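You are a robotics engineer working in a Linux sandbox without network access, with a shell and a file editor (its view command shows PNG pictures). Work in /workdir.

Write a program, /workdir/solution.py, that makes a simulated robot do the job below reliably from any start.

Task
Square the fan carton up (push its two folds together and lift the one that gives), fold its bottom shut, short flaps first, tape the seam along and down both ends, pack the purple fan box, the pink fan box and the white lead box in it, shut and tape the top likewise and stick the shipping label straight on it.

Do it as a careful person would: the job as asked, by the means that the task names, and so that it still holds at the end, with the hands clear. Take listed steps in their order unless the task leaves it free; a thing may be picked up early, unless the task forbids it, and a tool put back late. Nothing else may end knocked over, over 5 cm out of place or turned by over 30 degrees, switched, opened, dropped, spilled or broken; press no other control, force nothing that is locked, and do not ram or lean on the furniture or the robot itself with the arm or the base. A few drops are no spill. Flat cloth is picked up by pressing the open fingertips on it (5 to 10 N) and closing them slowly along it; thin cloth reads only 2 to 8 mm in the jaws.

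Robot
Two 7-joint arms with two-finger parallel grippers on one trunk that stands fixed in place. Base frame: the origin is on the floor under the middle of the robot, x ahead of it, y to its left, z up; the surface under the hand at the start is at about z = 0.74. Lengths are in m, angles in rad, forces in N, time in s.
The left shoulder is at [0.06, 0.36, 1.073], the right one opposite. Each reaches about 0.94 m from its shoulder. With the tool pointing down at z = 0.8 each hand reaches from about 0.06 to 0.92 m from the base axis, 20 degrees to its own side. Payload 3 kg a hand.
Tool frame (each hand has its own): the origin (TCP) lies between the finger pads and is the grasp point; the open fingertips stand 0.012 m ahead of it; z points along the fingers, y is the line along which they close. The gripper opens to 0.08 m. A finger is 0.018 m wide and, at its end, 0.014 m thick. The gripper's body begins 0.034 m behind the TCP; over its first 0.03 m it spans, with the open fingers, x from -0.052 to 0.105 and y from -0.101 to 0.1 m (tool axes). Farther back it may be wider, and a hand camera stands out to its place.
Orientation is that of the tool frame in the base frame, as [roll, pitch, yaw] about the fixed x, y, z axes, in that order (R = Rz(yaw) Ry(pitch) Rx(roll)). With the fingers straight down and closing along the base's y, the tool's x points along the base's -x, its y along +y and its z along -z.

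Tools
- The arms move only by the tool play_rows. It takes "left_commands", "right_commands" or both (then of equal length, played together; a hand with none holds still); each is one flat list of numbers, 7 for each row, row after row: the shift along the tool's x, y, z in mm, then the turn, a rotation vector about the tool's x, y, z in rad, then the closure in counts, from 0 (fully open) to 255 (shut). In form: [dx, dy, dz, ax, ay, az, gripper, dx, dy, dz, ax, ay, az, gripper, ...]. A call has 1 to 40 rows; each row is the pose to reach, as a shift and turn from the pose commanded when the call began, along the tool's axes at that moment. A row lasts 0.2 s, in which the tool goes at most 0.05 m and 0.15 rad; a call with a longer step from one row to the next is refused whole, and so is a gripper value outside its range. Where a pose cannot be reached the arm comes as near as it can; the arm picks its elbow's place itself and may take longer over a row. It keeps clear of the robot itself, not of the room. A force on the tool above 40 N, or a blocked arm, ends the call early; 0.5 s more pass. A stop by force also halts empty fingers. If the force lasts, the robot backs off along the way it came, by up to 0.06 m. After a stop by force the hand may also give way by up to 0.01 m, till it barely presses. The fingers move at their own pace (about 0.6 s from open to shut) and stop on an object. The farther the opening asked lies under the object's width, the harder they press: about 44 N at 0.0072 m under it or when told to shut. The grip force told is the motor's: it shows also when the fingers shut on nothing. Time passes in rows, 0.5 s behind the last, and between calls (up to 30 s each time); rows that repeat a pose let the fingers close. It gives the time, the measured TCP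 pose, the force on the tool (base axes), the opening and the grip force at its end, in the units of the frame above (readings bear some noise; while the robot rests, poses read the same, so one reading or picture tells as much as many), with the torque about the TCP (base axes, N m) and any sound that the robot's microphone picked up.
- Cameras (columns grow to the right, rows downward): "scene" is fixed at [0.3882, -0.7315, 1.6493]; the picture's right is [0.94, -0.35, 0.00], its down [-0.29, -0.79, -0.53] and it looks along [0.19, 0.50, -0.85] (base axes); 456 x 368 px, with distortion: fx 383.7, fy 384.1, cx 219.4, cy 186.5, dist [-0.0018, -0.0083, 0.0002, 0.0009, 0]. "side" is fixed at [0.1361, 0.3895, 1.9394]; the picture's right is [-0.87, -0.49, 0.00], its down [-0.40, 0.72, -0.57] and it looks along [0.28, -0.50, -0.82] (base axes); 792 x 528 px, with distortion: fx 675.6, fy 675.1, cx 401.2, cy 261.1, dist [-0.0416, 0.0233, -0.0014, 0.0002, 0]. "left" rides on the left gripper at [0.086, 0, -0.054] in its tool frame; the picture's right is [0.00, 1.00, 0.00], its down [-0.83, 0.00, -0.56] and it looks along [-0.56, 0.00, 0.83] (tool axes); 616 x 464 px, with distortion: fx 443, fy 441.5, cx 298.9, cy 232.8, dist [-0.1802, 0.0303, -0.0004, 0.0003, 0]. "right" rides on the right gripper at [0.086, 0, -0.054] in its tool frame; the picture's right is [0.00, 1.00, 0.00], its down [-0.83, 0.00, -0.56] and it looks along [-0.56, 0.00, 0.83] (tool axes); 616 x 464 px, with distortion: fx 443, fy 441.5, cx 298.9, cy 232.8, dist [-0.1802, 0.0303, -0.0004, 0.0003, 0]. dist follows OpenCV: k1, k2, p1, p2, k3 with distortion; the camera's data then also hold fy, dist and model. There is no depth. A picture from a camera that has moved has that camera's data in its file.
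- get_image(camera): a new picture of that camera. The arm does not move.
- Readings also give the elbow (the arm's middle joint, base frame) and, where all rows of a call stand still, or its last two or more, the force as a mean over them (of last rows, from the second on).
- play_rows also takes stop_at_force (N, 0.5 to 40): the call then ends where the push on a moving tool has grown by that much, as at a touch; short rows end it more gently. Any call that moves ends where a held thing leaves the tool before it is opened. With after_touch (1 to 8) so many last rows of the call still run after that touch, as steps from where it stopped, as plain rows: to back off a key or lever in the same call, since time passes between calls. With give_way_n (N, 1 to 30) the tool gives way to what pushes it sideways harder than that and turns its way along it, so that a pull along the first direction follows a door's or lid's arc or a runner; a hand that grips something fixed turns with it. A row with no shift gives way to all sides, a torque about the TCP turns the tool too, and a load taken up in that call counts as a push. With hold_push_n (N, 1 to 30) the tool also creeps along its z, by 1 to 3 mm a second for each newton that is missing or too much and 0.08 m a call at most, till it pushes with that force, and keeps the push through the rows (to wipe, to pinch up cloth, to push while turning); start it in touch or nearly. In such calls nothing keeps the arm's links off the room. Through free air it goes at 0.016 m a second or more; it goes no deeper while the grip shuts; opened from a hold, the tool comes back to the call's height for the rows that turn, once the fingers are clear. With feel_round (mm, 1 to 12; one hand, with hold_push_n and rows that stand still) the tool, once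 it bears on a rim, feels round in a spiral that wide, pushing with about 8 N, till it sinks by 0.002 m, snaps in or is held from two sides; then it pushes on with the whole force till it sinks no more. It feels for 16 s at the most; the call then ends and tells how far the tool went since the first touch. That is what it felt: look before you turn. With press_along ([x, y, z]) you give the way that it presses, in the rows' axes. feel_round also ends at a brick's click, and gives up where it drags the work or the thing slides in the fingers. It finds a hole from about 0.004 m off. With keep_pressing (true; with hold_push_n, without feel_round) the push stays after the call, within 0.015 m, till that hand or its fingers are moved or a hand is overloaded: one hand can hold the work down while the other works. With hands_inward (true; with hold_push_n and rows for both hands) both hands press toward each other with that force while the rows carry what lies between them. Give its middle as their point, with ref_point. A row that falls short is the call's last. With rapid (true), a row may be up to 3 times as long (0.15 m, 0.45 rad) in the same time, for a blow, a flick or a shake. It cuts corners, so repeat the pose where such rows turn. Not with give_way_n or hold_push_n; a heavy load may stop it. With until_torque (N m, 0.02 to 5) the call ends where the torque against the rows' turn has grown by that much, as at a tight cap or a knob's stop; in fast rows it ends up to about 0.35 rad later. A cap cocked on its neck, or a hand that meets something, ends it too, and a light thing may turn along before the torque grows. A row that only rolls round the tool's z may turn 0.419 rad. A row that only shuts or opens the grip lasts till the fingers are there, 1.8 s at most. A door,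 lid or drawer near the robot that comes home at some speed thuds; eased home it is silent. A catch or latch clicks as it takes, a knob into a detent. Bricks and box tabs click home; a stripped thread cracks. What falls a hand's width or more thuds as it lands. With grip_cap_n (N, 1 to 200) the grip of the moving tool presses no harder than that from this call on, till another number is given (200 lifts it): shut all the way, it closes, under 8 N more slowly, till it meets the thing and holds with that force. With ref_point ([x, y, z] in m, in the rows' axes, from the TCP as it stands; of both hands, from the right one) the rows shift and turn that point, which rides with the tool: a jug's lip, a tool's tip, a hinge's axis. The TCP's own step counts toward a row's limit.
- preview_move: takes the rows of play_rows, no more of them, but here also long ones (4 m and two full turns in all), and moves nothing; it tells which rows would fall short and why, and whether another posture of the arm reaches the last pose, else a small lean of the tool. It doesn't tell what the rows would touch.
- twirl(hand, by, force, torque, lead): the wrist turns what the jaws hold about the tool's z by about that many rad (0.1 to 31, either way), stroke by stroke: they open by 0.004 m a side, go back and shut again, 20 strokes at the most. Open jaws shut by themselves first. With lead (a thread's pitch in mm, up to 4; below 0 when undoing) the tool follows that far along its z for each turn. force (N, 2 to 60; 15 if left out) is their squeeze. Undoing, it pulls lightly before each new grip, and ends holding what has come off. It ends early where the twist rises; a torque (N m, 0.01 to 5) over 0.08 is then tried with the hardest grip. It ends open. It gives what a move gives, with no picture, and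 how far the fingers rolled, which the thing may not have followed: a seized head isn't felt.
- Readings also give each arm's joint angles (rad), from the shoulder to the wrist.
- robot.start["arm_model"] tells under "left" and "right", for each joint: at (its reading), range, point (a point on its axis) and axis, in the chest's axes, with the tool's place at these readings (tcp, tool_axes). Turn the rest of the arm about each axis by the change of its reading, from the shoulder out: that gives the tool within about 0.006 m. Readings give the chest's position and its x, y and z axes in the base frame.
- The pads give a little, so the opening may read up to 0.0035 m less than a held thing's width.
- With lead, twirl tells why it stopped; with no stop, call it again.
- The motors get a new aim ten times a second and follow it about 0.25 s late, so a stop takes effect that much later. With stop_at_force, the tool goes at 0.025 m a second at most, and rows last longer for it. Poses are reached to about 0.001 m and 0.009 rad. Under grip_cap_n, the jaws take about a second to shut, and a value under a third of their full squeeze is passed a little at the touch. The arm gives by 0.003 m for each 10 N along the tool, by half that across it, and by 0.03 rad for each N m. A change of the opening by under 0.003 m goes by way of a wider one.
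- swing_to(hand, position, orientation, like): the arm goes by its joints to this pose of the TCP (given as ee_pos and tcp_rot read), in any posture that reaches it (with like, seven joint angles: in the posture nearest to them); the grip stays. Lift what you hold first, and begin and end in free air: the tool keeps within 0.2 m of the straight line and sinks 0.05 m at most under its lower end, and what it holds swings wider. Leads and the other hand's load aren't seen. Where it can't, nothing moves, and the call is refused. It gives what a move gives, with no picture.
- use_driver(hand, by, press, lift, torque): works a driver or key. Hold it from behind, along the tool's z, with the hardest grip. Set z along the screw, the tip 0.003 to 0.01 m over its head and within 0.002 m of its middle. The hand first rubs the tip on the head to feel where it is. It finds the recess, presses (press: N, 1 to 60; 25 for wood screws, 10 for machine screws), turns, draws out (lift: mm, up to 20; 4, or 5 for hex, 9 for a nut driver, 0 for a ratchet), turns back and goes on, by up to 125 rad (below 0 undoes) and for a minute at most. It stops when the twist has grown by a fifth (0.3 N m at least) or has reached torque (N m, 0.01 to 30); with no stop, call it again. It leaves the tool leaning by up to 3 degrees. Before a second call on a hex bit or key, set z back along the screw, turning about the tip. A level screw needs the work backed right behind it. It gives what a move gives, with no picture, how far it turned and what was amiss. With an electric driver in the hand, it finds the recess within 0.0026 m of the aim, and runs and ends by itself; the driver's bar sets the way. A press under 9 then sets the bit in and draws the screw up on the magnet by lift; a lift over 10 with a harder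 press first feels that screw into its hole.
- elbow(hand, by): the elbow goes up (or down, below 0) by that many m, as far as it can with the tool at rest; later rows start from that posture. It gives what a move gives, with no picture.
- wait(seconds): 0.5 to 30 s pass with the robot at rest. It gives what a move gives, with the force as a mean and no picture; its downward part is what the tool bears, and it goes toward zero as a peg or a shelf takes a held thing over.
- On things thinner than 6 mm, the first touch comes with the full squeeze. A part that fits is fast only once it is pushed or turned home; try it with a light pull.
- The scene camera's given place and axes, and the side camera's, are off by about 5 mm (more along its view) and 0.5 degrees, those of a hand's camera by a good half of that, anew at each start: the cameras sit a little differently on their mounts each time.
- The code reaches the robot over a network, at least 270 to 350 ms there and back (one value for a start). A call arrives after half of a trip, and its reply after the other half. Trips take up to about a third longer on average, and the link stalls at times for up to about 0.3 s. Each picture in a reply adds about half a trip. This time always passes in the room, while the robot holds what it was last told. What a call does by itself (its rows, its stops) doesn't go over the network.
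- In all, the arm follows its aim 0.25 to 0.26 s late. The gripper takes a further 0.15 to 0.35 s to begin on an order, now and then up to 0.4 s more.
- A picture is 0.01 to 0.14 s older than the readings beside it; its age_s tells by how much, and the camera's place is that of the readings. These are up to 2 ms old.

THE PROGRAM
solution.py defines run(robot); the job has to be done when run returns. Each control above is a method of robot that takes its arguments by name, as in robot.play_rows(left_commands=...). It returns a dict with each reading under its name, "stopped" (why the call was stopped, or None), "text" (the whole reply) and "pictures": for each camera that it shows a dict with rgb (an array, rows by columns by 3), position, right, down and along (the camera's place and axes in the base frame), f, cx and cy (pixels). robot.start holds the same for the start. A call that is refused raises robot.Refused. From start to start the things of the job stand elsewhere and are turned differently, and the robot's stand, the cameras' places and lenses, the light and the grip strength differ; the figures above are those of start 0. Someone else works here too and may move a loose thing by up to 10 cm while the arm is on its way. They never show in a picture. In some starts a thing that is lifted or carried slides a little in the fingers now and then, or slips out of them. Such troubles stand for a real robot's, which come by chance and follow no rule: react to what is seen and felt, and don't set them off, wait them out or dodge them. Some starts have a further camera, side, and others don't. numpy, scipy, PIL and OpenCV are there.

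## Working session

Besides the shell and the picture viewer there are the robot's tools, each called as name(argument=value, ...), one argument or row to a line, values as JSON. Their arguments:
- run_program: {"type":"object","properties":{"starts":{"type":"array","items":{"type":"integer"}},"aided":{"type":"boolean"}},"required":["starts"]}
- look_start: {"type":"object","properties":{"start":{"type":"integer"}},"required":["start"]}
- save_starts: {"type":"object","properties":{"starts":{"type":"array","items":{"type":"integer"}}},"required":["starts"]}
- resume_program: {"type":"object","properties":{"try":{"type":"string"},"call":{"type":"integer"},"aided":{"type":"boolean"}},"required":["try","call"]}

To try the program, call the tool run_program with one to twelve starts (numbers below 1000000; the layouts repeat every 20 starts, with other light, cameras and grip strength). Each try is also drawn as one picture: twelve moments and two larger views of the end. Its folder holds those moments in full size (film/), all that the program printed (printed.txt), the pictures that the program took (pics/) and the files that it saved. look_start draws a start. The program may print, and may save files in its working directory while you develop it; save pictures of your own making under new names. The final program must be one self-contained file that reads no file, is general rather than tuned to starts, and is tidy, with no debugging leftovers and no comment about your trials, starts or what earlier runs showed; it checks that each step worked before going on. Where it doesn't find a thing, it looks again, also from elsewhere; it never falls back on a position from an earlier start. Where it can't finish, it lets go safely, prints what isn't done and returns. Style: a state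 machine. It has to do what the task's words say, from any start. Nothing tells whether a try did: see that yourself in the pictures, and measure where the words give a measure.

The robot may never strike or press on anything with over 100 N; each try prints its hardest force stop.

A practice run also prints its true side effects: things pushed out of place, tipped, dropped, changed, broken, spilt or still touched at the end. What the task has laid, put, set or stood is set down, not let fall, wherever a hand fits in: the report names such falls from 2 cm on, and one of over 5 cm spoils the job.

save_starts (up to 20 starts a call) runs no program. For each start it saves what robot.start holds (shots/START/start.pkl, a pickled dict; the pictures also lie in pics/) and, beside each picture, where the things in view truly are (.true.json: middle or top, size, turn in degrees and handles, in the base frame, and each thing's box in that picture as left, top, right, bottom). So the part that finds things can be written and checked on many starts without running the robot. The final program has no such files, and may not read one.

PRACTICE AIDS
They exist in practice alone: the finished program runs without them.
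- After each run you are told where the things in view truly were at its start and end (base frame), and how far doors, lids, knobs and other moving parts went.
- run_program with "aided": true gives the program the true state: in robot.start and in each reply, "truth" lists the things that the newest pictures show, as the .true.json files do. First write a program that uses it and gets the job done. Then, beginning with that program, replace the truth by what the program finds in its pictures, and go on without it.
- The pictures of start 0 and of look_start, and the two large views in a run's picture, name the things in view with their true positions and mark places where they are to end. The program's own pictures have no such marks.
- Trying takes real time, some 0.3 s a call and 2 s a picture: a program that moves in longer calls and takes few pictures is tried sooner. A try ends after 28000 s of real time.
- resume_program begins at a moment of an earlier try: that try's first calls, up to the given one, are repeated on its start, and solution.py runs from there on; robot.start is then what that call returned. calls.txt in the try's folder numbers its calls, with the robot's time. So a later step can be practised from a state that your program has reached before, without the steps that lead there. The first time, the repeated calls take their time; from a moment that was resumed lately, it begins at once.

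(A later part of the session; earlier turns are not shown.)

```bash
cd /workdir && ls && wc -l core.py things.py sight.py eyes.py job.py && cat t_check.py && ls -d runs/* 2>/dev/null | tail -20
```

```text
__pycache__
aa.pkl
aa.py
aa2.py
aa3.py
bak
cal.py
clear.py
core.py
dev.py
dl.py
drawlay.py
edit51.py
edit52.py
edit53.py
edit54.py
edit55.py
edit56.py
edit57.py
edit58.py
edit59.py
edit61.py
edit62.py
edit63.py
edit64.py
edit65.py
exp.py
exp_diamond.py
exp_drop.py
exp_flip.py
exp_fold.py
exp_foldb.py
exp_free.py
exp_gun.py
exp_jam.py
exp_label.py
exp_look.py
exp_old.py
exp_piv.py
exp_pry.py
exp_sq.py
exp_stand.py
exp_tip.py
exp_tipa.py
extra.json
eyes.py
fake.py
fake.txt
fake_all.txt
fakejob.py
finds.py
good045.py
gunslip.py
gunt.py
ikfit.py
job.py
job_old.py
kin.py
lay2.py
layouts.py
lib0.py
logs.py
margins.py
mk.sh
mkextra.py
mont.py
pic.py
pics
roller.py
runs
scan.py
scan.txt
scan2.py
scan3.py
scan4.py
scan5.py
scan_old.txt
seam.py
seq.py
shapes.py
shots
sight.py
slips.py
snd.py
solution.py
start0
stations.py
su.py
t.py
t_att.py
t_box.py
t_check.py
t_cl.py
t_edge.py
t_edge2.py
t_end.py
t_end2.py
t_flat.py
t_fold.py
t_fr.py
t_gain.py
t_gap.py
t_h.py
t_h2.py
t_handle.py
t_hold.py
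t_in.py
t_lay.py
t_moved.py
t_pink.py
t_pink2.py
t_piv.py
t_piv2.py
t_pivot.py
t_plan.py
t_roll.py
t_seam.py
t_side.py
t_slide.py
t_sw.py
t_tape.py
t_tape2.py
t_tape3.py
t_top.py
t_w.py
t_w2.py
t_w3.py
tb.py
things.py
topple.py
tp.py
trace.py
v
vc.py
vt.py
wall.py
   418 core.py
   103 things.py
   301 sight.py
   157 eyes.py
  1008 job.py
  1987 total
"""t_check.py RUN.. : unfolded (near wall | lid | far wall) views of both seams and of the end, from pics/ alone -> v/chk.jpg"""
import sys,glob,json
for f in ('core.py','things.py','sight.py'): exec(open('/workdir/'+f).read())
def load(f):
    d=json.load(open(f[:-3]+'json')); d['rgb']=cv2.imread(f)[...,::-1].copy(); return d
def pic(d,grey): p=Picture(d,Mount(),grey,0.08); p.rgb=d['rgb']; return p
S=.001
def view(p,pts): return cv2.remap(p.rgb,*np.moveaxis(p.project(pts).astype(np.float32),-1,0),cv2.INTER_CUBIC)
def norm_(im): return np.clip((im.astype(float)/np.median(im[...,1])-1)*170+110,0,255).astype(np.uint8)
def fit(P,rim):
    aims=[p.cast(np.array([p.eye+rotation(p.turn[:,0],0)@p.turn[:,2]]),TABLE+rim)[0] for p in P]
    pl,s=Shape.carton(rim,True).find(P,[*np.mean(aims,0)[:2],210,90],.15,40); return Carton(*pl,rim)
rows=[]
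for run in sys.argv[1:]:
  for d in sorted(glob.glob('/workdir/runs/%s*'%run)):
    F=sorted(glob.glob(d+'/pics/*_left.png')+glob.glob(d+'/pics/*_right.png'),key=lambda f:int(f.split('/')[-1].split('_')[0])); z=[json.load(open(f[:-3]+'json'))['position'][2] for f in F]
    grey={h:table_tone(load([f for f in F if h in f][1])['rgb']) for h in HANDS}; G=lambda f:pic(load(f),grey['left' if 'left' in f else 'right'])
    ks=[k for k in range(2,len(F)-1) if 'left' in F[k-2] and all('right' in f for f in F[k-1:k+2]) and abs(z[k]-1.24)<.01 and abs(z[k+1]-1.12)<.01]
    row=[]; last={}
    for k in ks: last[RIM_UPSIDE_DOWN if z[k-1]>1.31 else RIM_UPRIGHT]=k
    ac=np.arange(-.06,.06,S)[:,None,None]
    for rim in (RIM_UPSIDE_DOWN,RIM_UPRIGHT):
        if rim not in last: row.append(np.zeros((120,462,3),np.uint8)); continue
        k=last[rim]; P=[G(f) for f in F[k-2:k+2]]; c=fit(P[:2],rim); dn=np.arange(0,.1,S)[:,None]
        w=[norm_(view(p,c.point(s*OUTER_LENGTH,ac,LID-dn))) for p,s in((P[2],1),(P[3],-1))]
        for x in w: x[:6,::10]=255; x[:12,50]=255
        bar=np.zeros((120,3,3),np.uint8)
        row.append(np.hstack([w[0][:,::-1],bar,norm_(view(P[1],c.point(np.arange(.124,-.1235,-S)[:,None],ac,LID))),bar,w[1],bar+255,bar[:,:2]+255,bar+255]))
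    P=[G(f) for f in F[-2:]]
    try: c=fit(P,RIM_UPRIGHT); e=view(P[0],c.point(np.arange(.14,-.14,-.002)[:,None],ac*2,LID))
    except Exception: e=np.zeros((120,140,3),np.uint8)
    r=np.hstack(row+[e]); cv2.putText(r,d[-3:],(2,115),0,.5,(255,255,0),1); rows+=[r,np.zeros((4,r.shape[1],3),np.uint8)]
cv2.imwrite('/workdir/v/chk.jpg',np.vstack(rows)[...,::-1],[1,92])
runs/066_start448
runs/066_start463
runs/066_start464
runs/067_start500
runs/067_start501
runs/067_start502
runs/067_start503
runs/067_start504
runs/067_start505
runs/067_start506
runs/067_start507
runs/067_start508
runs/067_start509
runs/067_start510
runs/067_start511
runs/068_start503
runs/069_start414
runs/069_start500
runs/069_start502
runs/069_start503
```

```bash
cd /workdir && for f in core things sight eyes job; do diff bak/${f}_067.py $f.py; done
```

```text
88,89c88,91
<         if paint == 'white':
<             alike *= np.clip(self.tone[..., 2] / min(self.brightest, 0.32) * 1.28 - 0.28, 0, 1)
---
>         if paint == 'white':                # which is brighter than the table in the same picture
>             greys = self.tone[norm(self.tone[..., :2], axis=2) < 0.06, 2]
>             table = np.clip(np.percentile([0, *greys[::7]], 60), -0.25, 0.25)
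>             alike *= np.clip((self.tone[..., 2] - table) / np.clip(self.brightest - table, 0.05, 0.32) * 1.28 - 0.28, 0, 1)
22a23
> FINGER_ROOM = 0.056             # what an open finger needs, from the middle of a box
28c29
<                  **dict.fromkeys(('pack', 'right_box'), 'check_box'),
---
>                  **dict.fromkeys(('pack', 'free_box', 'right_box'), 'check_box'),
115c116,117
<             return bearing(way) % 360 + np.interp(norm(way), [ROOMY - 1e-6, ROOMY, 0.51, 0.62], [16, 7, 0, -13])
---
>             past = np.interp(norm(way), [ROOMY - 1e-6, ROOMY, 0.51, 0.62], [16, 7, 0, -13])
>             return max(bearing(way) % 360 + past, 210 if norm(way) < 0.43 else 0)   # the gun's handle must clear the shoulder
732a735,740
>     def finger_room(self, place, along=0, leeway=0.02):
>         """How far tall things are to either side of the next box at this place, about so far along it."""
>         tall = self.footprints('label', *(name for name in self.to_pack[1:] if BOX_END[name]))
>         ahead, aside = (tall - place[:2]).dot(lying(place)[:2, :2]).T
>         return np.maximum(abs(aside), abs(ahead - along) - leeway - FINGER_WIDTH / 2 + FINGER_ROOM).min()
> 
735a744
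>         require(norm(step_between(self.hands.aim[hand], grip)[0]) < 0.007, 'the fingers met something')
757a767
>             require(self.finger_room(place) > FINGER_ROOM - 0.004, 'no room beside the %s box' % name)
763a774,775
>         if self.finger_room(eyes.places[name]) < FINGER_ROOM:
>             return self.free_box
801,802c813,814
<         name = self.to_pack[0]
<         self.eyes.lost.add(name)
---
>         eyes, (name, *others) = self.eyes, self.to_pack
>         eyes.lost.add(name)
804c816,818
<         self.eyes.search('left', self.eyes.places[name], name)
---
>         eyes.search('left', eyes.places[name], name)
>         for neighbour in ('label', *others):
>             eyes.spot(neighbour, eyes.latest, eyes.places[neighbour], 0.13, 40, 0.85)
805a820,842
> 
>     def free_box(self):
>         """Draw a box away from its neighbours, by whichever part of it the fingers have room at."""
>         hands, eyes, name = self.hands, self.eyes, self.to_pack[0]
>         length, width, height = BOXES[name]
>         enough, shifts = FINGER_ROOM + 0.015, [heading(angle) * far for angle in range(0, 360, 15) for far in (0.01, 0.025, 0.04)]
> 
>         def drawing(place, flip):
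>             along = max(np.linspace(-0.46, 0.46, 21) * length, key=lambda x: (min(self.finger_room(place, x, 0), enough), -abs(x)))
>             shift = max(shifts, key=lambda by: (min(self.finger_room(place + by), enough), -norm(by)))
>             grip = pose(placed((along, 0, 0.75 * height), lying(place)), axes(-Z, heading(place[2] + flip)), (0, 0, TIP))
>             return [grip @ pose((0.07, 0, -0.25)), shifted(grip, Z * 0.08), grip, shifted(grip, shift + Z * 0.002)]
> 
>         hand, flip = min(product(HANDS, (0, 180)), key=lambda way: hands.strain(way[0], drawing(eyes.places[name], way[1])))
>         hands.park(other(hand))
>         hands.opening[hand] = width + 0.012
>         *_, grip, drawn = self.close_in(name, lambda place: {hand: drawing(place, flip)})[hand]
>         self.take_box(hand, grip, width)
>         self.put_down = None    # it stays on the table
>         hands.move(**{hand: drawn}, speed=0.025, stop_at_force=8)
>         hands.grip(**{hand: width + 0.012})
>         hands.shift(**{hand: Z * 0.08})
>         return self.find_box
```

```bash
cd /workdir && export OMP_NUM_THREADS=1 OPENBLAS_NUM_THREADS=1 && cat core.py things.py sight.py eyes.py job.py > solution.py && python3 -m py_compile solution.py && for f in core things sight eyes job solution; do cp $f.py bak/${f}_070.py; done; python3 -m pyflakes solution.py 2>/dev/null | head; grep -n "open(\|truth\|pickle" solution.py; time python3 t_check.py 067
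```

```text
real	0m19.552s
user	0m18.892s
sys	0m0.443s
```

View /workdir/v/chk.jpg

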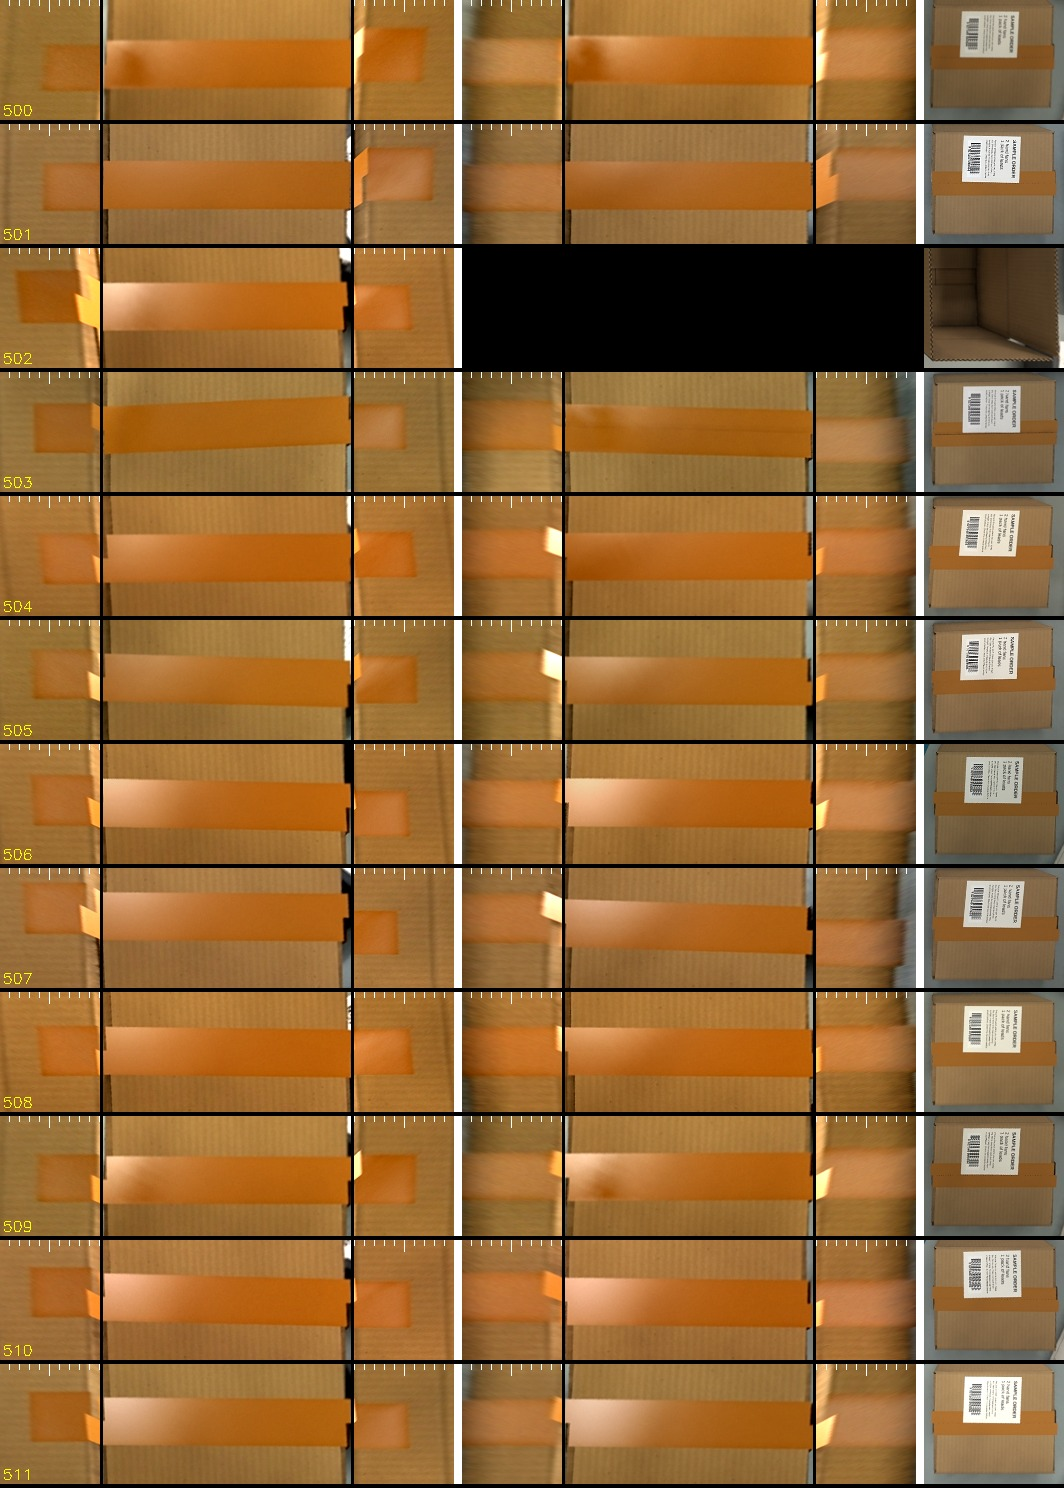

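run_program(
  starts=[512,513,514,515,516,517,518,519,520,522,523,530],
)

```text
start 512: the program ran to its end; ended at 1200 s after 511 calls; force stops 0; side effects: none; picture: runs/070_start512/film.png
truly, at the start (base frame, m): fan carton middle [0.521, -0.244, 0.742], turned -105.0 degrees; purple fan box middle [0.354, 0.019, 0.778], turned -9.0 degrees; fan carton inside top [0.477, -0.232, 0.843], turned -105.0 degrees; pink fan box middle [0.426, 0.227, 0.778], turned 111.0 degrees; white lead box middle [0.465, -0.022, 0.76], turned 140.0 degrees; shipping label middle [0.667, 0.005, 0.815], turned -90.0 degrees; fan carton left bottom flap middle [0.432, -0.199, 0.749], turned to 0.0 degrees (shut 90.0, open 0.0); fan carton front bottom flap middle [0.423, -0.217, 0.742], turned to 0.0 degrees (shut 90.0, open 0.0); fan carton left wall middle [0.526, -0.224, 0.749], turned to 2.0 degrees (shut 90.0, open 0.0); fan carton back bottom flap middle [0.371, -0.41, 0.753], turned to 0.0 degrees (shut 90.0, open 0.0); fan carton back wall middle [0.469, -0.437, 0.753], turned to 178.0 degrees (shut 90.0, open 0.0); fan carton left top flap middle [0.62, -0.249, 0.749], turned to 0.0 degrees (shut 90.0, open 0.0); fan carton right bottom flap middle [0.369, -0.431, 0.745], turned to -0.0 degrees (shut 90.0, open 0.0); fan carton front top flap middle [0.618, -0.27, 0.742], turned to 0.0 degrees (shut 90.0, open 0.0); fan carton back top flap middle [0.567, -0.463, 0.753], turned to 0.0 degrees (shut 90.0, open 0.0); label feeder middle [0.693, 0.006, 0.777], turned -90.0 degrees
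truly, at the end (base frame, m): fan carton middle [0.459, -0.078, 0.792], turned 0.0 degrees; purple fan box middle [0.55, -0.175, 0.785], turned 1.0 degrees; fan carton inside top [0.459, -0.179, 0.748], turned 0.0 degrees; white lead box middle [0.462, -0.181, 0.763], turned -179.0 degrees; shipping label middle [0.451, -0.128, 0.845], turned -91.0 degrees; fan carton back top flap middle [0.464, -0.231, 0.843], turned to 89.6 degrees (shut 90.0, open 0.0); fan carton front top flap middle [0.459, -0.128, 0.843], turned to 90.0 degrees (shut 90.0, open 0.0); fan carton left top flap middle [0.39, -0.178, 0.839], turned to 89.8 degrees (shut 90.0, open 0.0); fan carton right top flap middle [0.533, -0.181, 0.839], turned to 89.8 degrees (shut 90.0, open 0.0); fan carton back wall middle [0.464, -0.281, 0.792], turned to 91.5 degrees (shut 90.0, open 0.0); fan carton left wall middle [0.34, -0.18, 0.792], turned to 88.5 degrees (shut 90.0, open 0.0)
truly, parts that move: fan carton left bottom flap turns from 90 (shut) to 0 (open) degrees: 0 at the start, 0 to 95.8 on the way, 89.8 at the end; fan carton front bottom flap turns from 90 (shut) to 0 (open) degrees: 0 at the start, -0.1 to 90.2 on the way, 90 at the end; fan carton left wall turns from 90 (shut) to 0 (open) degrees: 2 at the start, 2 to 135 on the way, 88.5 at the end; fan carton back bottom flap turns from 90 (shut) to 0 (open) degrees: 0 at the start, -15.6 to 90.2 on the way, 90 at the end; fan carton back wall turns from 90 (shut) to 0 (open) degrees: 178 at the start, 45 to 178 on the way, 91.5 at the end; fan carton left top flap turns from 90 (shut) to 0 (open) degrees: 0 at the start, 0 to 96.4 on the way, 89.8 at the end; fan carton right bottom flap turns from 90 (shut) to 0 (open) degrees: -0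 at the start, -0 to 94.8 on the way, 89.8 at the end; fan carton front top flap turns from 90 (shut) to 0 (open) degrees: 0 at the start, -0.5 to 90.2 on the way, 90 at the end
survey
make_room
stand_up
check_standing
square
fold_short
fold_long
fetch_gun
start_tape
run_tape
end_tape
return_gun
check_tape
turn_over
check_turned
pack
check_box
pack
check_box
pack
check_box
square
fold_short
fold_long
fetch_gun
start_tape
run_tape
end_tape
return_gun
check_tape
face_feeder
label
press_label
check_label
All done.

start 513: the program ran to its end; ended at 1197 s after 509 calls; force stops 0; side effects: none; picture: runs/070_start513/film.png
truly, at the start (base frame, m): fan carton middle [0.468, -0.225, 0.742], turned -96.0 degrees; purple fan box middle [0.412, 0.044, 0.778], turned -96.0 degrees; fan carton inside top [0.424, -0.221, 0.843], turned -96.0 degrees; pink fan box middle [0.489, 0.155, 0.778], turned -111.0 degrees; white lead box middle [0.505, -0.043, 0.76], turned -100.0 degrees; shipping label middle [0.652, -0.024, 0.815], turned -87.0 degrees; label feeder middle [0.678, -0.022, 0.777], turned -87.0 degrees; red scrap tray middle [0.598, 0.325, 0.755], turned -90.0 degrees; fan carton back wall middle [0.449, -0.424, 0.753], turned to 178.0 degrees (shut 90.0, open 0.0); fan carton back bottom flap middle [0.348, -0.414, 0.753], turned to 0.0 degrees (shut 90.0, open 0.0); fan carton left wall middle [0.47, -0.205, 0.749], turned to 2.0 degrees (shut 90.0, open 0.0); fan carton left bottom flap middle [0.373, -0.196, 0.749], turned to 0.0 degrees (shut 90.0, open 0.0); fan carton front bottom flap middle [0.368, -0.215, 0.742], turned to 0.0 degrees (shut 90.0, open 0.0); fan carton right bottom flap middle [0.35, -0.435, 0.745], turned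 to -0.0 degrees (shut 90.0, open 0.0); fan carton back top flap middle [0.55, -0.434, 0.753], turned to 0.0 degrees (shut 90.0, open 0.0); fan carton left top flap middle [0.567, -0.215, 0.749], turned to 0.0 degrees (shut 90.0, open 0.0)
truly, at the end (base frame, m): fan carton middle [0.455, -0.117, 0.792], turned 0.0 degrees; purple fan box middle [0.547, -0.219, 0.785], turned -1.0 degrees; fan carton inside top [0.456, -0.219, 0.748], turned 0.0 degrees; pink fan box middle [0.368, -0.219, 0.785], turned -179.0 degrees; white lead box middle [0.46, -0.217, 0.765], turned 2.0 degrees; shipping label middle [0.448, -0.171, 0.845], turned -91.0 degrees; fan carton back top flap middle [0.462, -0.27, 0.843], turned to 89.6 degrees (shut 90.0, open 0.0); fan carton front top flap middle [0.456, -0.168, 0.843], turned to 90.0 degrees (shut 90.0, open 0.0); fan carton left top flap middle [0.388, -0.218, 0.839], turned to 89.8 degrees (shut 90.0, open 0.0); fan carton right top flap middle [0.53, -0.22, 0.839], turned to 89.8 degrees (shut 90.0, open 0.0); fan carton back wall middle [0.462, -0.321, 0.792], turned to 91.9 degrees (shut 90.0, open 0.0); fan carton left wall middle [0.337, -0.22, 0.792], turned to 88.1 degrees (shut 90.0, open 0.0)
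truly, parts that move: fan carton back wall turns from 90 (shut) to 0 (open) degrees: 178 at the start, 45 to 178 on the way, 91.9 at the end; fan carton back bottom flap turns from 90 (shut) to 0 (open) degrees: 0 at the start, -18.5 to 90.2 on the way, 90 at the end; fan carton left wall turns from 90 (shut) to 0 (open) degrees: 2 at the start, 2 to 135 on the way, 88.1 at the end; fan carton left bottom flap turns from 90 (shut) to 0 (open) degrees: 0 at the start, 0 to 96.6 on the way, 89.8 at the end; fan carton front bottom flap turns from 90 (shut) to 0 (open) degrees: 0 at the start, -0.3 to 90.2 on the way, 90 at the end; fan carton right bottom flap turns from 90 (shut) to 0 (open) degrees: -0 at the start, -0 to 95.5 on the way, 89.8 at the end; fan carton back top flap turns from 90 (shut) to 0 (open) degrees: 0 at the start, -16.1 to 90.2 on the way, 89.6 at the end; fan carton left top flap turns from 90 (shut) to 0 (open) degrees: 0 at the start, -0.1 to 97.8 on the way, 89.8 at the end
survey
make_room
stand_up
check_standing
square
fold_short
fold_long
fetch_gun
start_tape
run_tape
end_tape
return_gun
check_tape
turn_over
check_turned
pack
check_box
pack
check_box
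pack
check_box
square
fold_short
fold_long
fetch_gun
start_tape
run_tape
end_tape
return_gun
check_tape
face_feeder
label
press_label
check_label
All done.

start 514: the program ran to its end; ended at 1229 s after 537 calls; force stops 0; side effects: none; picture: runs/070_start514/film.png
truly, at the start (base frame, m): fan carton middle [0.398, -0.17, 0.742], turned -90.0 degrees; purple fan box middle [0.335, 0.088, 0.778], turned -90.0 degrees; fan carton inside top [0.353, -0.17, 0.843], turned -90.0 degrees; pink fan box middle [0.308, 0.227, 0.778], turned 166.0 degrees; white lead box middle [0.348, 0.009, 0.76], turned -89.0 degrees; shipping label middle [0.518, 0.06, 0.815], turned -90.0 degrees; label feeder middle [0.544, 0.06, 0.777], turned -90.0 degrees; leaflet middle [0.737, -0.29, 0.873], turned -90.0 degrees; red scrap tray middle [0.498, 0.375, 0.755], turned -90.0 degrees; fan carton left top flap middle [0.495, -0.15, 0.749], turned to 0.0 degrees (shut 90.0, open 0.0); fan carton front top flap middle [0.499, -0.17, 0.742], turned to 0.0 degrees (shut 90.0, open 0.0); fan carton back top flap middle [0.499, -0.37, 0.753], turned to 0.0 degrees (shut 90.0, open 0.0); fan carton right top flap middle [0.495, -0.39, 0.745], turned to -0.0 degrees (shut 90.0, open 0.0); fan carton left wall middle [0.398, -0.15, 0.749], turned to 2.0 degrees (shut 90.0, open 0.0); fan carton back wall middle [0.398, -0.37, 0.753], turned to 178.0 degrees (shut 90.0, open 0.0); new impeller middle [0.373, 0.415, 0.752], turned -90.0 degrees
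truly, at the end (base frame, m): fan carton middle [0.405, -0.072, 0.792], turned 0.0 degrees; purple fan box middle [0.493, -0.169, 0.785], turned -177.0 degrees; fan carton inside top [0.404, -0.173, 0.748], turned 0.0 degrees; pink fan box middle [0.318, -0.175, 0.785], turned -178.0 degrees; white lead box middle [0.406, -0.173, 0.763], turned -179.0 degrees; shipping label middle [0.399, -0.125, 0.845], turned -91.0 degrees; fan carton back top flap middle [0.409, -0.225, 0.843], turned to 89.6 degrees (shut 90.0, open 0.0); fan carton front top flap middle [0.405, -0.122, 0.843], turned to 90.1 degrees (shut 90.0, open 0.0); fan carton left top flap middle [0.335, -0.172, 0.839], turned to 89.8 degrees (shut 90.0, open 0.0); fan carton right top flap middle [0.478, -0.175, 0.839], turned to 89.8 degrees (shut 90.0, open 0.0); fan carton back wall middle [0.408, -0.275, 0.792], turned to 91.3 degrees (shut 90.0, open 0.0); fan carton left wall middle [0.285, -0.173, 0.792], turned to 88.7 degrees (shut 90.0, open 0.0)
truly, parts that move: fan carton left top flap turns from 90 (shut) to 0 (open) degrees: 0 at the start, 0 to 96.4 on the way, 89.8 at the end; fan carton front top flap turns from 90 (shut) to 0 (open) degrees: 0 at the start, -0.5 to 90.2 on the way, 90.1 at the end; fan carton back top flap turns from 90 (shut) to 0 (open) degrees: 0 at the start, -16.9 to 90.2 on the way, 89.6 at the end; fan carton right top flap turns from 90 (shut) to 0 (open) degrees: -0 at the start, -0 to 95.2 on the way, 89.8 at the end; fan carton left wall turns from 90 (shut) to 0 (open) degrees: 2 at the start, 2 to 135 on the way, 88.7 at the end; fan carton back wall turns from 90 (shut) to 0 (open) degrees: 178 at the start, 45 to 178 on the way, 91.3 at the end;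 fan carton right wall turns from 90 (shut) to 0 (open) degrees: 2 at the start, 2 to 135 on the way, 88.7 at the end; fan carton back bottom flap turns from 90 (shut) to 0 (open) degrees: 0 at the start, -19.8 to 90.2 on the way, 90 at the end
survey
make_room
stand_up
  stand_up failed: a move went wrong: leant on
check_standing
square
fold_short
fold_long
fetch_gun
start_tape
run_tape
end_tape
return_gun
check_tape
turn_over
check_turned
pack
free_box
find_box
pack
check_box
pack
check_box
pack
check_box
square
fold_short
fold_long
fetch_gun
start_tape
run_tape
end_tape
return_gun
check_tape
face_feeder
label
press_label
check_label
All done.

start 515: the program ran to its end; ended at 1536 s after 674 calls; force stops 0; side effects: none; picture: runs/070_start515/film.png
truly, at the start (base frame, m): fan carton middle [0.498, -0.17, 0.742], turned -90.0 degrees; purple fan box middle [0.435, 0.088, 0.778], turned -90.0 degrees; fan carton inside top [0.453, -0.17, 0.843], turned -90.0 degrees; pink fan box middle [0.517, 0.217, 0.778], turned -98.0 degrees; white lead box middle [0.495, -0.009, 0.76], turned 96.0 degrees; shipping label middle [0.618, 0.06, 0.815], turned -90.0 degrees; red scrap tray middle [0.598, 0.375, 0.755], turned -90.0 degrees; label feeder middle [0.644, 0.06, 0.777], turned -90.0 degrees; new impeller middle [0.473, 0.415, 0.752], turned -90.0 degrees; fan carton left wall middle [0.498, -0.15, 0.749], turned to 2.0 degrees (shut 90.0, open 0.0); fan carton left bottom flap middle [0.401, -0.15, 0.749], turned to 0.0 degrees (shut 90.0, open 0.0); fan carton front bottom flap middle [0.397, -0.17, 0.742], turned to 0.0 degrees (shut 90.0, open 0.0); fan carton back wall middle [0.498, -0.37, 0.753], turned to 178.0 degrees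 (shut 90.0, open 0.0); fan carton left top flap middle [0.595, -0.15, 0.749], turned to 0.0 degrees (shut 90.0, open 0.0); fan carton back bottom flap middle [0.397, -0.37, 0.753], turned to 0.0 degrees (shut 90.0, open 0.0); fan carton front top flap middle [0.599, -0.17, 0.742], turned to 0.0 degrees (shut 90.0, open 0.0)
truly, at the end (base frame, m): fan carton middle [0.457, -0.043, 0.792], turned 0.0 degrees; purple fan box middle [0.549, -0.141, 0.785], turned 4.0 degrees; fan carton inside top [0.456, -0.145, 0.748], turned 0.0 degrees; pink fan box middle [0.372, -0.143, 0.785], turned -1.0 degrees; white lead box middle [0.46, -0.143, 0.763], turned -179.0 degrees; shipping label middle [0.452, -0.095, 0.845], turned -91.0 degrees; fan carton back top flap middle [0.462, -0.196, 0.843], turned to 89.6 degrees (shut 90.0, open 0.0); fan carton front top flap middle [0.457, -0.094, 0.843], turned to 90.0 degrees (shut 90.0, open 0.0); fan carton left top flap middle [0.388, -0.143, 0.839], turned to 89.8 degrees (shut 90.0, open 0.0); fan carton right top flap middle [0.531, -0.146, 0.839], turned to 89.8 degrees (shut 90.0, open 0.0); fan carton back wall middle [0.462, -0.247, 0.792], turned to 91.8 degrees (shut 90.0, open 0.0); fan carton left wall middle [0.338, -0.144, 0.792], turned to 88.2 degrees (shut 90.0, open 0.0)
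truly, parts that move: fan carton left wall turns from 90 (shut) to 0 (open) degrees: 2 at the start, 2 to 135 on the way, 88.2 at the end; fan carton left bottom flap turns from 90 (shut) to 0 (open) degrees: 0 at the start, 0 to 96.4 on the way, 89.8 at the end; fan carton front bottom flap turns from 90 (shut) to 0 (open) degrees: 0 at the start, -0.1 to 90.2 on the way, 90 at the end; fan carton back wall turns from 90 (shut) to 0 (open) degrees: 178 at the start, 45 to 178 on the way, 91.8 at the end; fan carton left top flap turns from 90 (shut) to 0 (open) degrees: 0 at the start, 0 to 96.9 on the way, 89.8 at the end; fan carton back bottom flap turns from 90 (shut) to 0 (open) degrees: 0 at the start, -17.7 to 90.2 on the way, 90 at the end; fan carton front top flap turns from 90 (shut) to 0 (open) degrees: 0 at the start, -0.9 to 90.2 on the way, 90 at the end; fan carton right wall turns from 90 (shut) to 0 (open) degrees: 2 at the start, 2 to 135 on the way, 88.2 at the end
survey
make_room
stand_up
check_standing
square
fold_short
fold_long
fetch_gun
start_tape
run_tape
end_tape
return_gun
check_tape
turn_over
check_turned
pack
check_box
pack
check_box
pack
check_box
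square
fold_short
fold_long
fetch_gun
start_tape
  start_tape failed: a move went wrong: stopped in row 11 (right hand): the held thing left the tool; the commanded pose is now the measured one
recover_gun
check_tape
fetch_gun
start_tape
  start_tape failed: a move went wrong: stopped in row 17 (right hand): the held thing left the tool; the commanded pose is now the measured one
recover_gun
  recover_gun failed: a move went wrong: stopped in row 9 (right hand): the held thing left the tool; the commanded pose is now the measured one
check_tape
fetch_gun
  fetch_gun failed: not found: gun
recover_gun
recover_gun
check_tape
fetch_gun
start_tape
  start_tape failed: nothing to press on for: left
recover_gun
check_tape
fetch_gun
start_tape
run_tape
end_tape
return_gun
check_tape
face_feeder
label
press_label
check_label
All done.

start 516: the program ran to its end; ended at 1172 s after 507 calls; force stops 0; side effects: none; picture: runs/070_start516/film.png
truly, at the start (base frame, m): fan carton middle [0.588, -0.162, 0.742], turned -96.0 degrees; purple fan box middle [0.513, 0.154, 0.778], turned -87.0 degrees; fan carton inside top [0.543, -0.157, 0.843], turned -96.0 degrees; pink fan box middle [0.537, 0.317, 0.778], turned -81.0 degrees; white lead box middle [0.489, 0.045, 0.76], turned -64.0 degrees; shipping label middle [0.714, 0.074, 0.815], turned -91.0 degrees; fan carton left wall middle [0.59, -0.142, 0.749], turned to 2.0 degrees (shut 90.0, open 0.0); fan carton back wall middle [0.568, -0.361, 0.753], turned to 178.0 degrees (shut 90.0, open 0.0); fan carton left bottom flap middle [0.493, -0.132, 0.749], turned to 0.0 degrees (shut 90.0, open 0.0); fan carton left top flap middle [0.687, -0.152, 0.749], turned to 0.0 degrees (shut 90.0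, open 0.0); fan carton front bottom flap middle [0.487, -0.152, 0.742], turned to 0.0 degrees (shut 90.0, open 0.0); fan carton front top flap middle [0.689, -0.172, 0.742], turned to 0.0 degrees (shut 90.0, open 0.0); fan carton back bottom flap middle [0.467, -0.351, 0.753], turned to 0.0 degrees (shut 90.0, open 0.0); fan carton back top flap middle [0.669, -0.371, 0.753], turned to 0.0 degrees (shut 90.0, open 0.0); new impeller middle [0.573, 0.465, 0.752], turned -90.0 degrees; label feeder middle [0.74, 0.073, 0.777], turned -91.0 degrees
truly, at the end (base frame, m): fan carton middle [0.505, -0.05, 0.792], turned 20.0 degrees; purple fan box middle [0.627, -0.11, 0.785], turned 22.0 degrees; fan carton inside top [0.539, -0.146, 0.748], turned 20.0 degrees; white lead box middle [0.542, -0.146, 0.763], turned 21.0 degrees; shipping label middle [0.518, -0.102, 0.846], turned -70.0 degrees; fan carton back top flap middle [0.562, -0.192, 0.843], turned to 89.6 degrees (shut 90.0, open 0.0); fan carton front top flap middle [0.522, -0.098, 0.843], turned to 90.0 degrees (shut 90.0, open 0.0); fan carton left top flap middle [0.475, -0.168, 0.839], turned to 89.8 degrees (shut 90.0, open 0.0); fan carton right top flap middle [0.61, -0.123, 0.839], turned to 89.8 degrees (shut 90.0, open 0.0); fan carton back wall middle [0.579, -0.24, 0.792], turned to 91.7 degrees (shut 90.0, open 0.0); fan carton left wall middle [0.427, -0.186, 0.792], turned to 88.3 degrees (shut 90.0, open 0.0)
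truly, parts that move: fan carton left wall turns from 90 (shut) to 0 (open) degrees: 2 at the start, 2 to 135 on the way, 88.3 at the end; fan carton back wall turns from 90 (shut) to 0 (open) degrees: 178 at the start, 45 to 178 on the way, 91.7 at the end; fan carton left bottom flap turns from 90 (shut) to 0 (open) degrees: 0 at the start, 0 to 95.7 on the way, 89.8 at the end; fan carton left top flap turns from 90 (shut) to 0 (open) degrees: 0 at the start, 0 to 95.1 on the way, 89.8 at the end; fan carton front bottom flap turns from 90 (shut) to 0 (open) degrees: 0 at the start, -0.6 to 90.2 on the way, 90 at the end; fan carton front top flap turns from 90 (shut) to 0 (open) degrees: 0 at the start, -0.9 to 90.2 on the way, 90 at the end; fan carton back bottom flap turns from 90 (shut) to 0 (open) degrees: 0 at the start, -18.8 to 90.2 on the way, 90 at the end; fan carton back top flap turns from 90 (shut) to 0 (open) degrees: 0 at the start, -16.9 to 90.2 on the way, 89.6 at the end
survey
make_room
stand_up
check_standing
square
fold_short
fold_long
fetch_gun
start_tape
run_tape
end_tape
return_gun
check_tape
turn_over
check_turned
pack
check_box
pack
check_box
pack
check_box
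square
fold_short
fold_long
fetch_gun
start_tape
run_tape
end_tape
return_gun
check_tape
face_feeder
label
press_label
check_label
All done.

start 517: the program ran to its end; ended at 1086 s after 475 calls; force stops 0; side effects: none; picture: runs/070_start517/film.png
truly, at the start (base frame, m): fan carton middle [0.695, -0.16, 0.742], turned -83.0 degrees; purple fan box middle [0.652, 0.084, 0.778], turned -91.0 degrees; fan carton inside top [0.651, -0.165, 0.843], turned -83.0 degrees; pink fan box middle [0.638, 0.204, 0.778], turned 79.0 degrees; white lead box middle [0.663, 0.016, 0.76], turned -89.0 degrees; shipping label middle [0.828, 0.038, 0.815], turned -94.0 degrees; fan carton back bottom flap middle [0.62, -0.371, 0.753], turned to 0.0 degrees (shut 90.0, open 0.0); fan carton front bottom flap middle [0.594, -0.172, 0.742], turned to 0.0 degrees (shut 90.0, open 0.0); fan carton left bottom flap middle [0.596, -0.152, 0.749], turned to 0.0 degrees (shut 90.0, open 0.0); fan carton right bottom flap middle [0.626, -0.39, 0.745], turned to -0.0 degrees (shut 90.0, open 0.0); fan carton back wall middle [0.72, -0.358, 0.753], turned to 178.0 degrees (shut 90.0, open 0.0); fan carton left wall middle [0.692, -0.14, 0.749], turned to 2.0 degrees (shut 90.0, open 0.0); fan carton right wall middle [0.723, -0.378, 0.745], turned to 2.0 degrees (shut 90.0, open 0.0); new impeller middle [0.673, 0.415, 0.752], turned -90.0 degrees; broken impeller middle [0.593, 0.495, 0.752], turned -90.0 degrees; red scrap tray middle [0.798, 0.375, 0.755], turned -90.0 degrees
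truly, at the end (base frame, m): fan carton middle [0.627, -0.104, 0.792], turned 0.0 degrees; purple fan box middle [0.715, -0.206, 0.785], turned -2.0 degrees; fan carton inside top [0.626, -0.206, 0.748], turned 0.0 degrees; pink fan box middle [0.536, -0.205, 0.785], turned -178.0 degrees; white lead box middle [0.663, 0.016, 0.76], turned -89.0 degrees; shipping label middle [0.828, 0.038, 0.815], turned -94.0 degrees; fan carton back top flap middle [0.625, -0.308, 0.894], turned to -0.5 degrees (shut 90.0, open 0.0); fan carton left top flap middle [0.504, -0.205, 0.89], turned to 0.0 degrees (shut 90.0, open 0.0); fan carton back wall middle [0.625, -0.308, 0.793], turned to 90.1 degrees (shut 90.0, open 0.0); broken impeller middle [0.593, 0.495, 0.752], turned -90.0 degrees
truly, parts that move: fan carton back bottom flap turns from 90 (shut) to 0 (open) degrees: 0 at the start, -16.7 to 90.2 on the way, 89.9 at the end; fan carton front bottom flap turns from 90 (shut) to 0 (open) degrees: 0 at the start, 0 to 90.2 on the way, 89.9 at the end; fan carton left bottom flap turns from 90 (shut) to 0 (open) degrees: 0 at the start, 0 to 96.4 on the way, 89.8 at the end; fan carton right bottom flap turns from 90 (shut) to 0 (open) degrees: -0 at the start, -0 to 94.9 on the way, 89.8 at the end; fan carton back wall turns from 90 (shut) to 0 (open) degrees: 178 at the start, 45 to 178 on the way, 90.1 at the end; fan carton left wall turns from 90 (shut) to 0 (open) degrees: 2 at the start, 2 to 135 on the way, 89.9 at the end; fan carton right wall turns from 90 (shut) to 0 (open) degrees: 2 at the start, 2 to 135 on the way, 89.9 at the end; fan carton left top flap turns from 90 (shut) to 0 (open) degrees: 0 at the start, 0 to 0 on the way, 0 at the end
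survey
make_room
stand_up
check_standing
square
fold_short
fold_long
fetch_gun
start_tape
run_tape
end_tape
return_gun
check_tape
turn_over
check_turned
pack
check_box
pack
check_box
pack
  pack failed: the white box is no longer within easy reach
check_box
find_box
pack
  pack failed: the white box is no longer within easy reach
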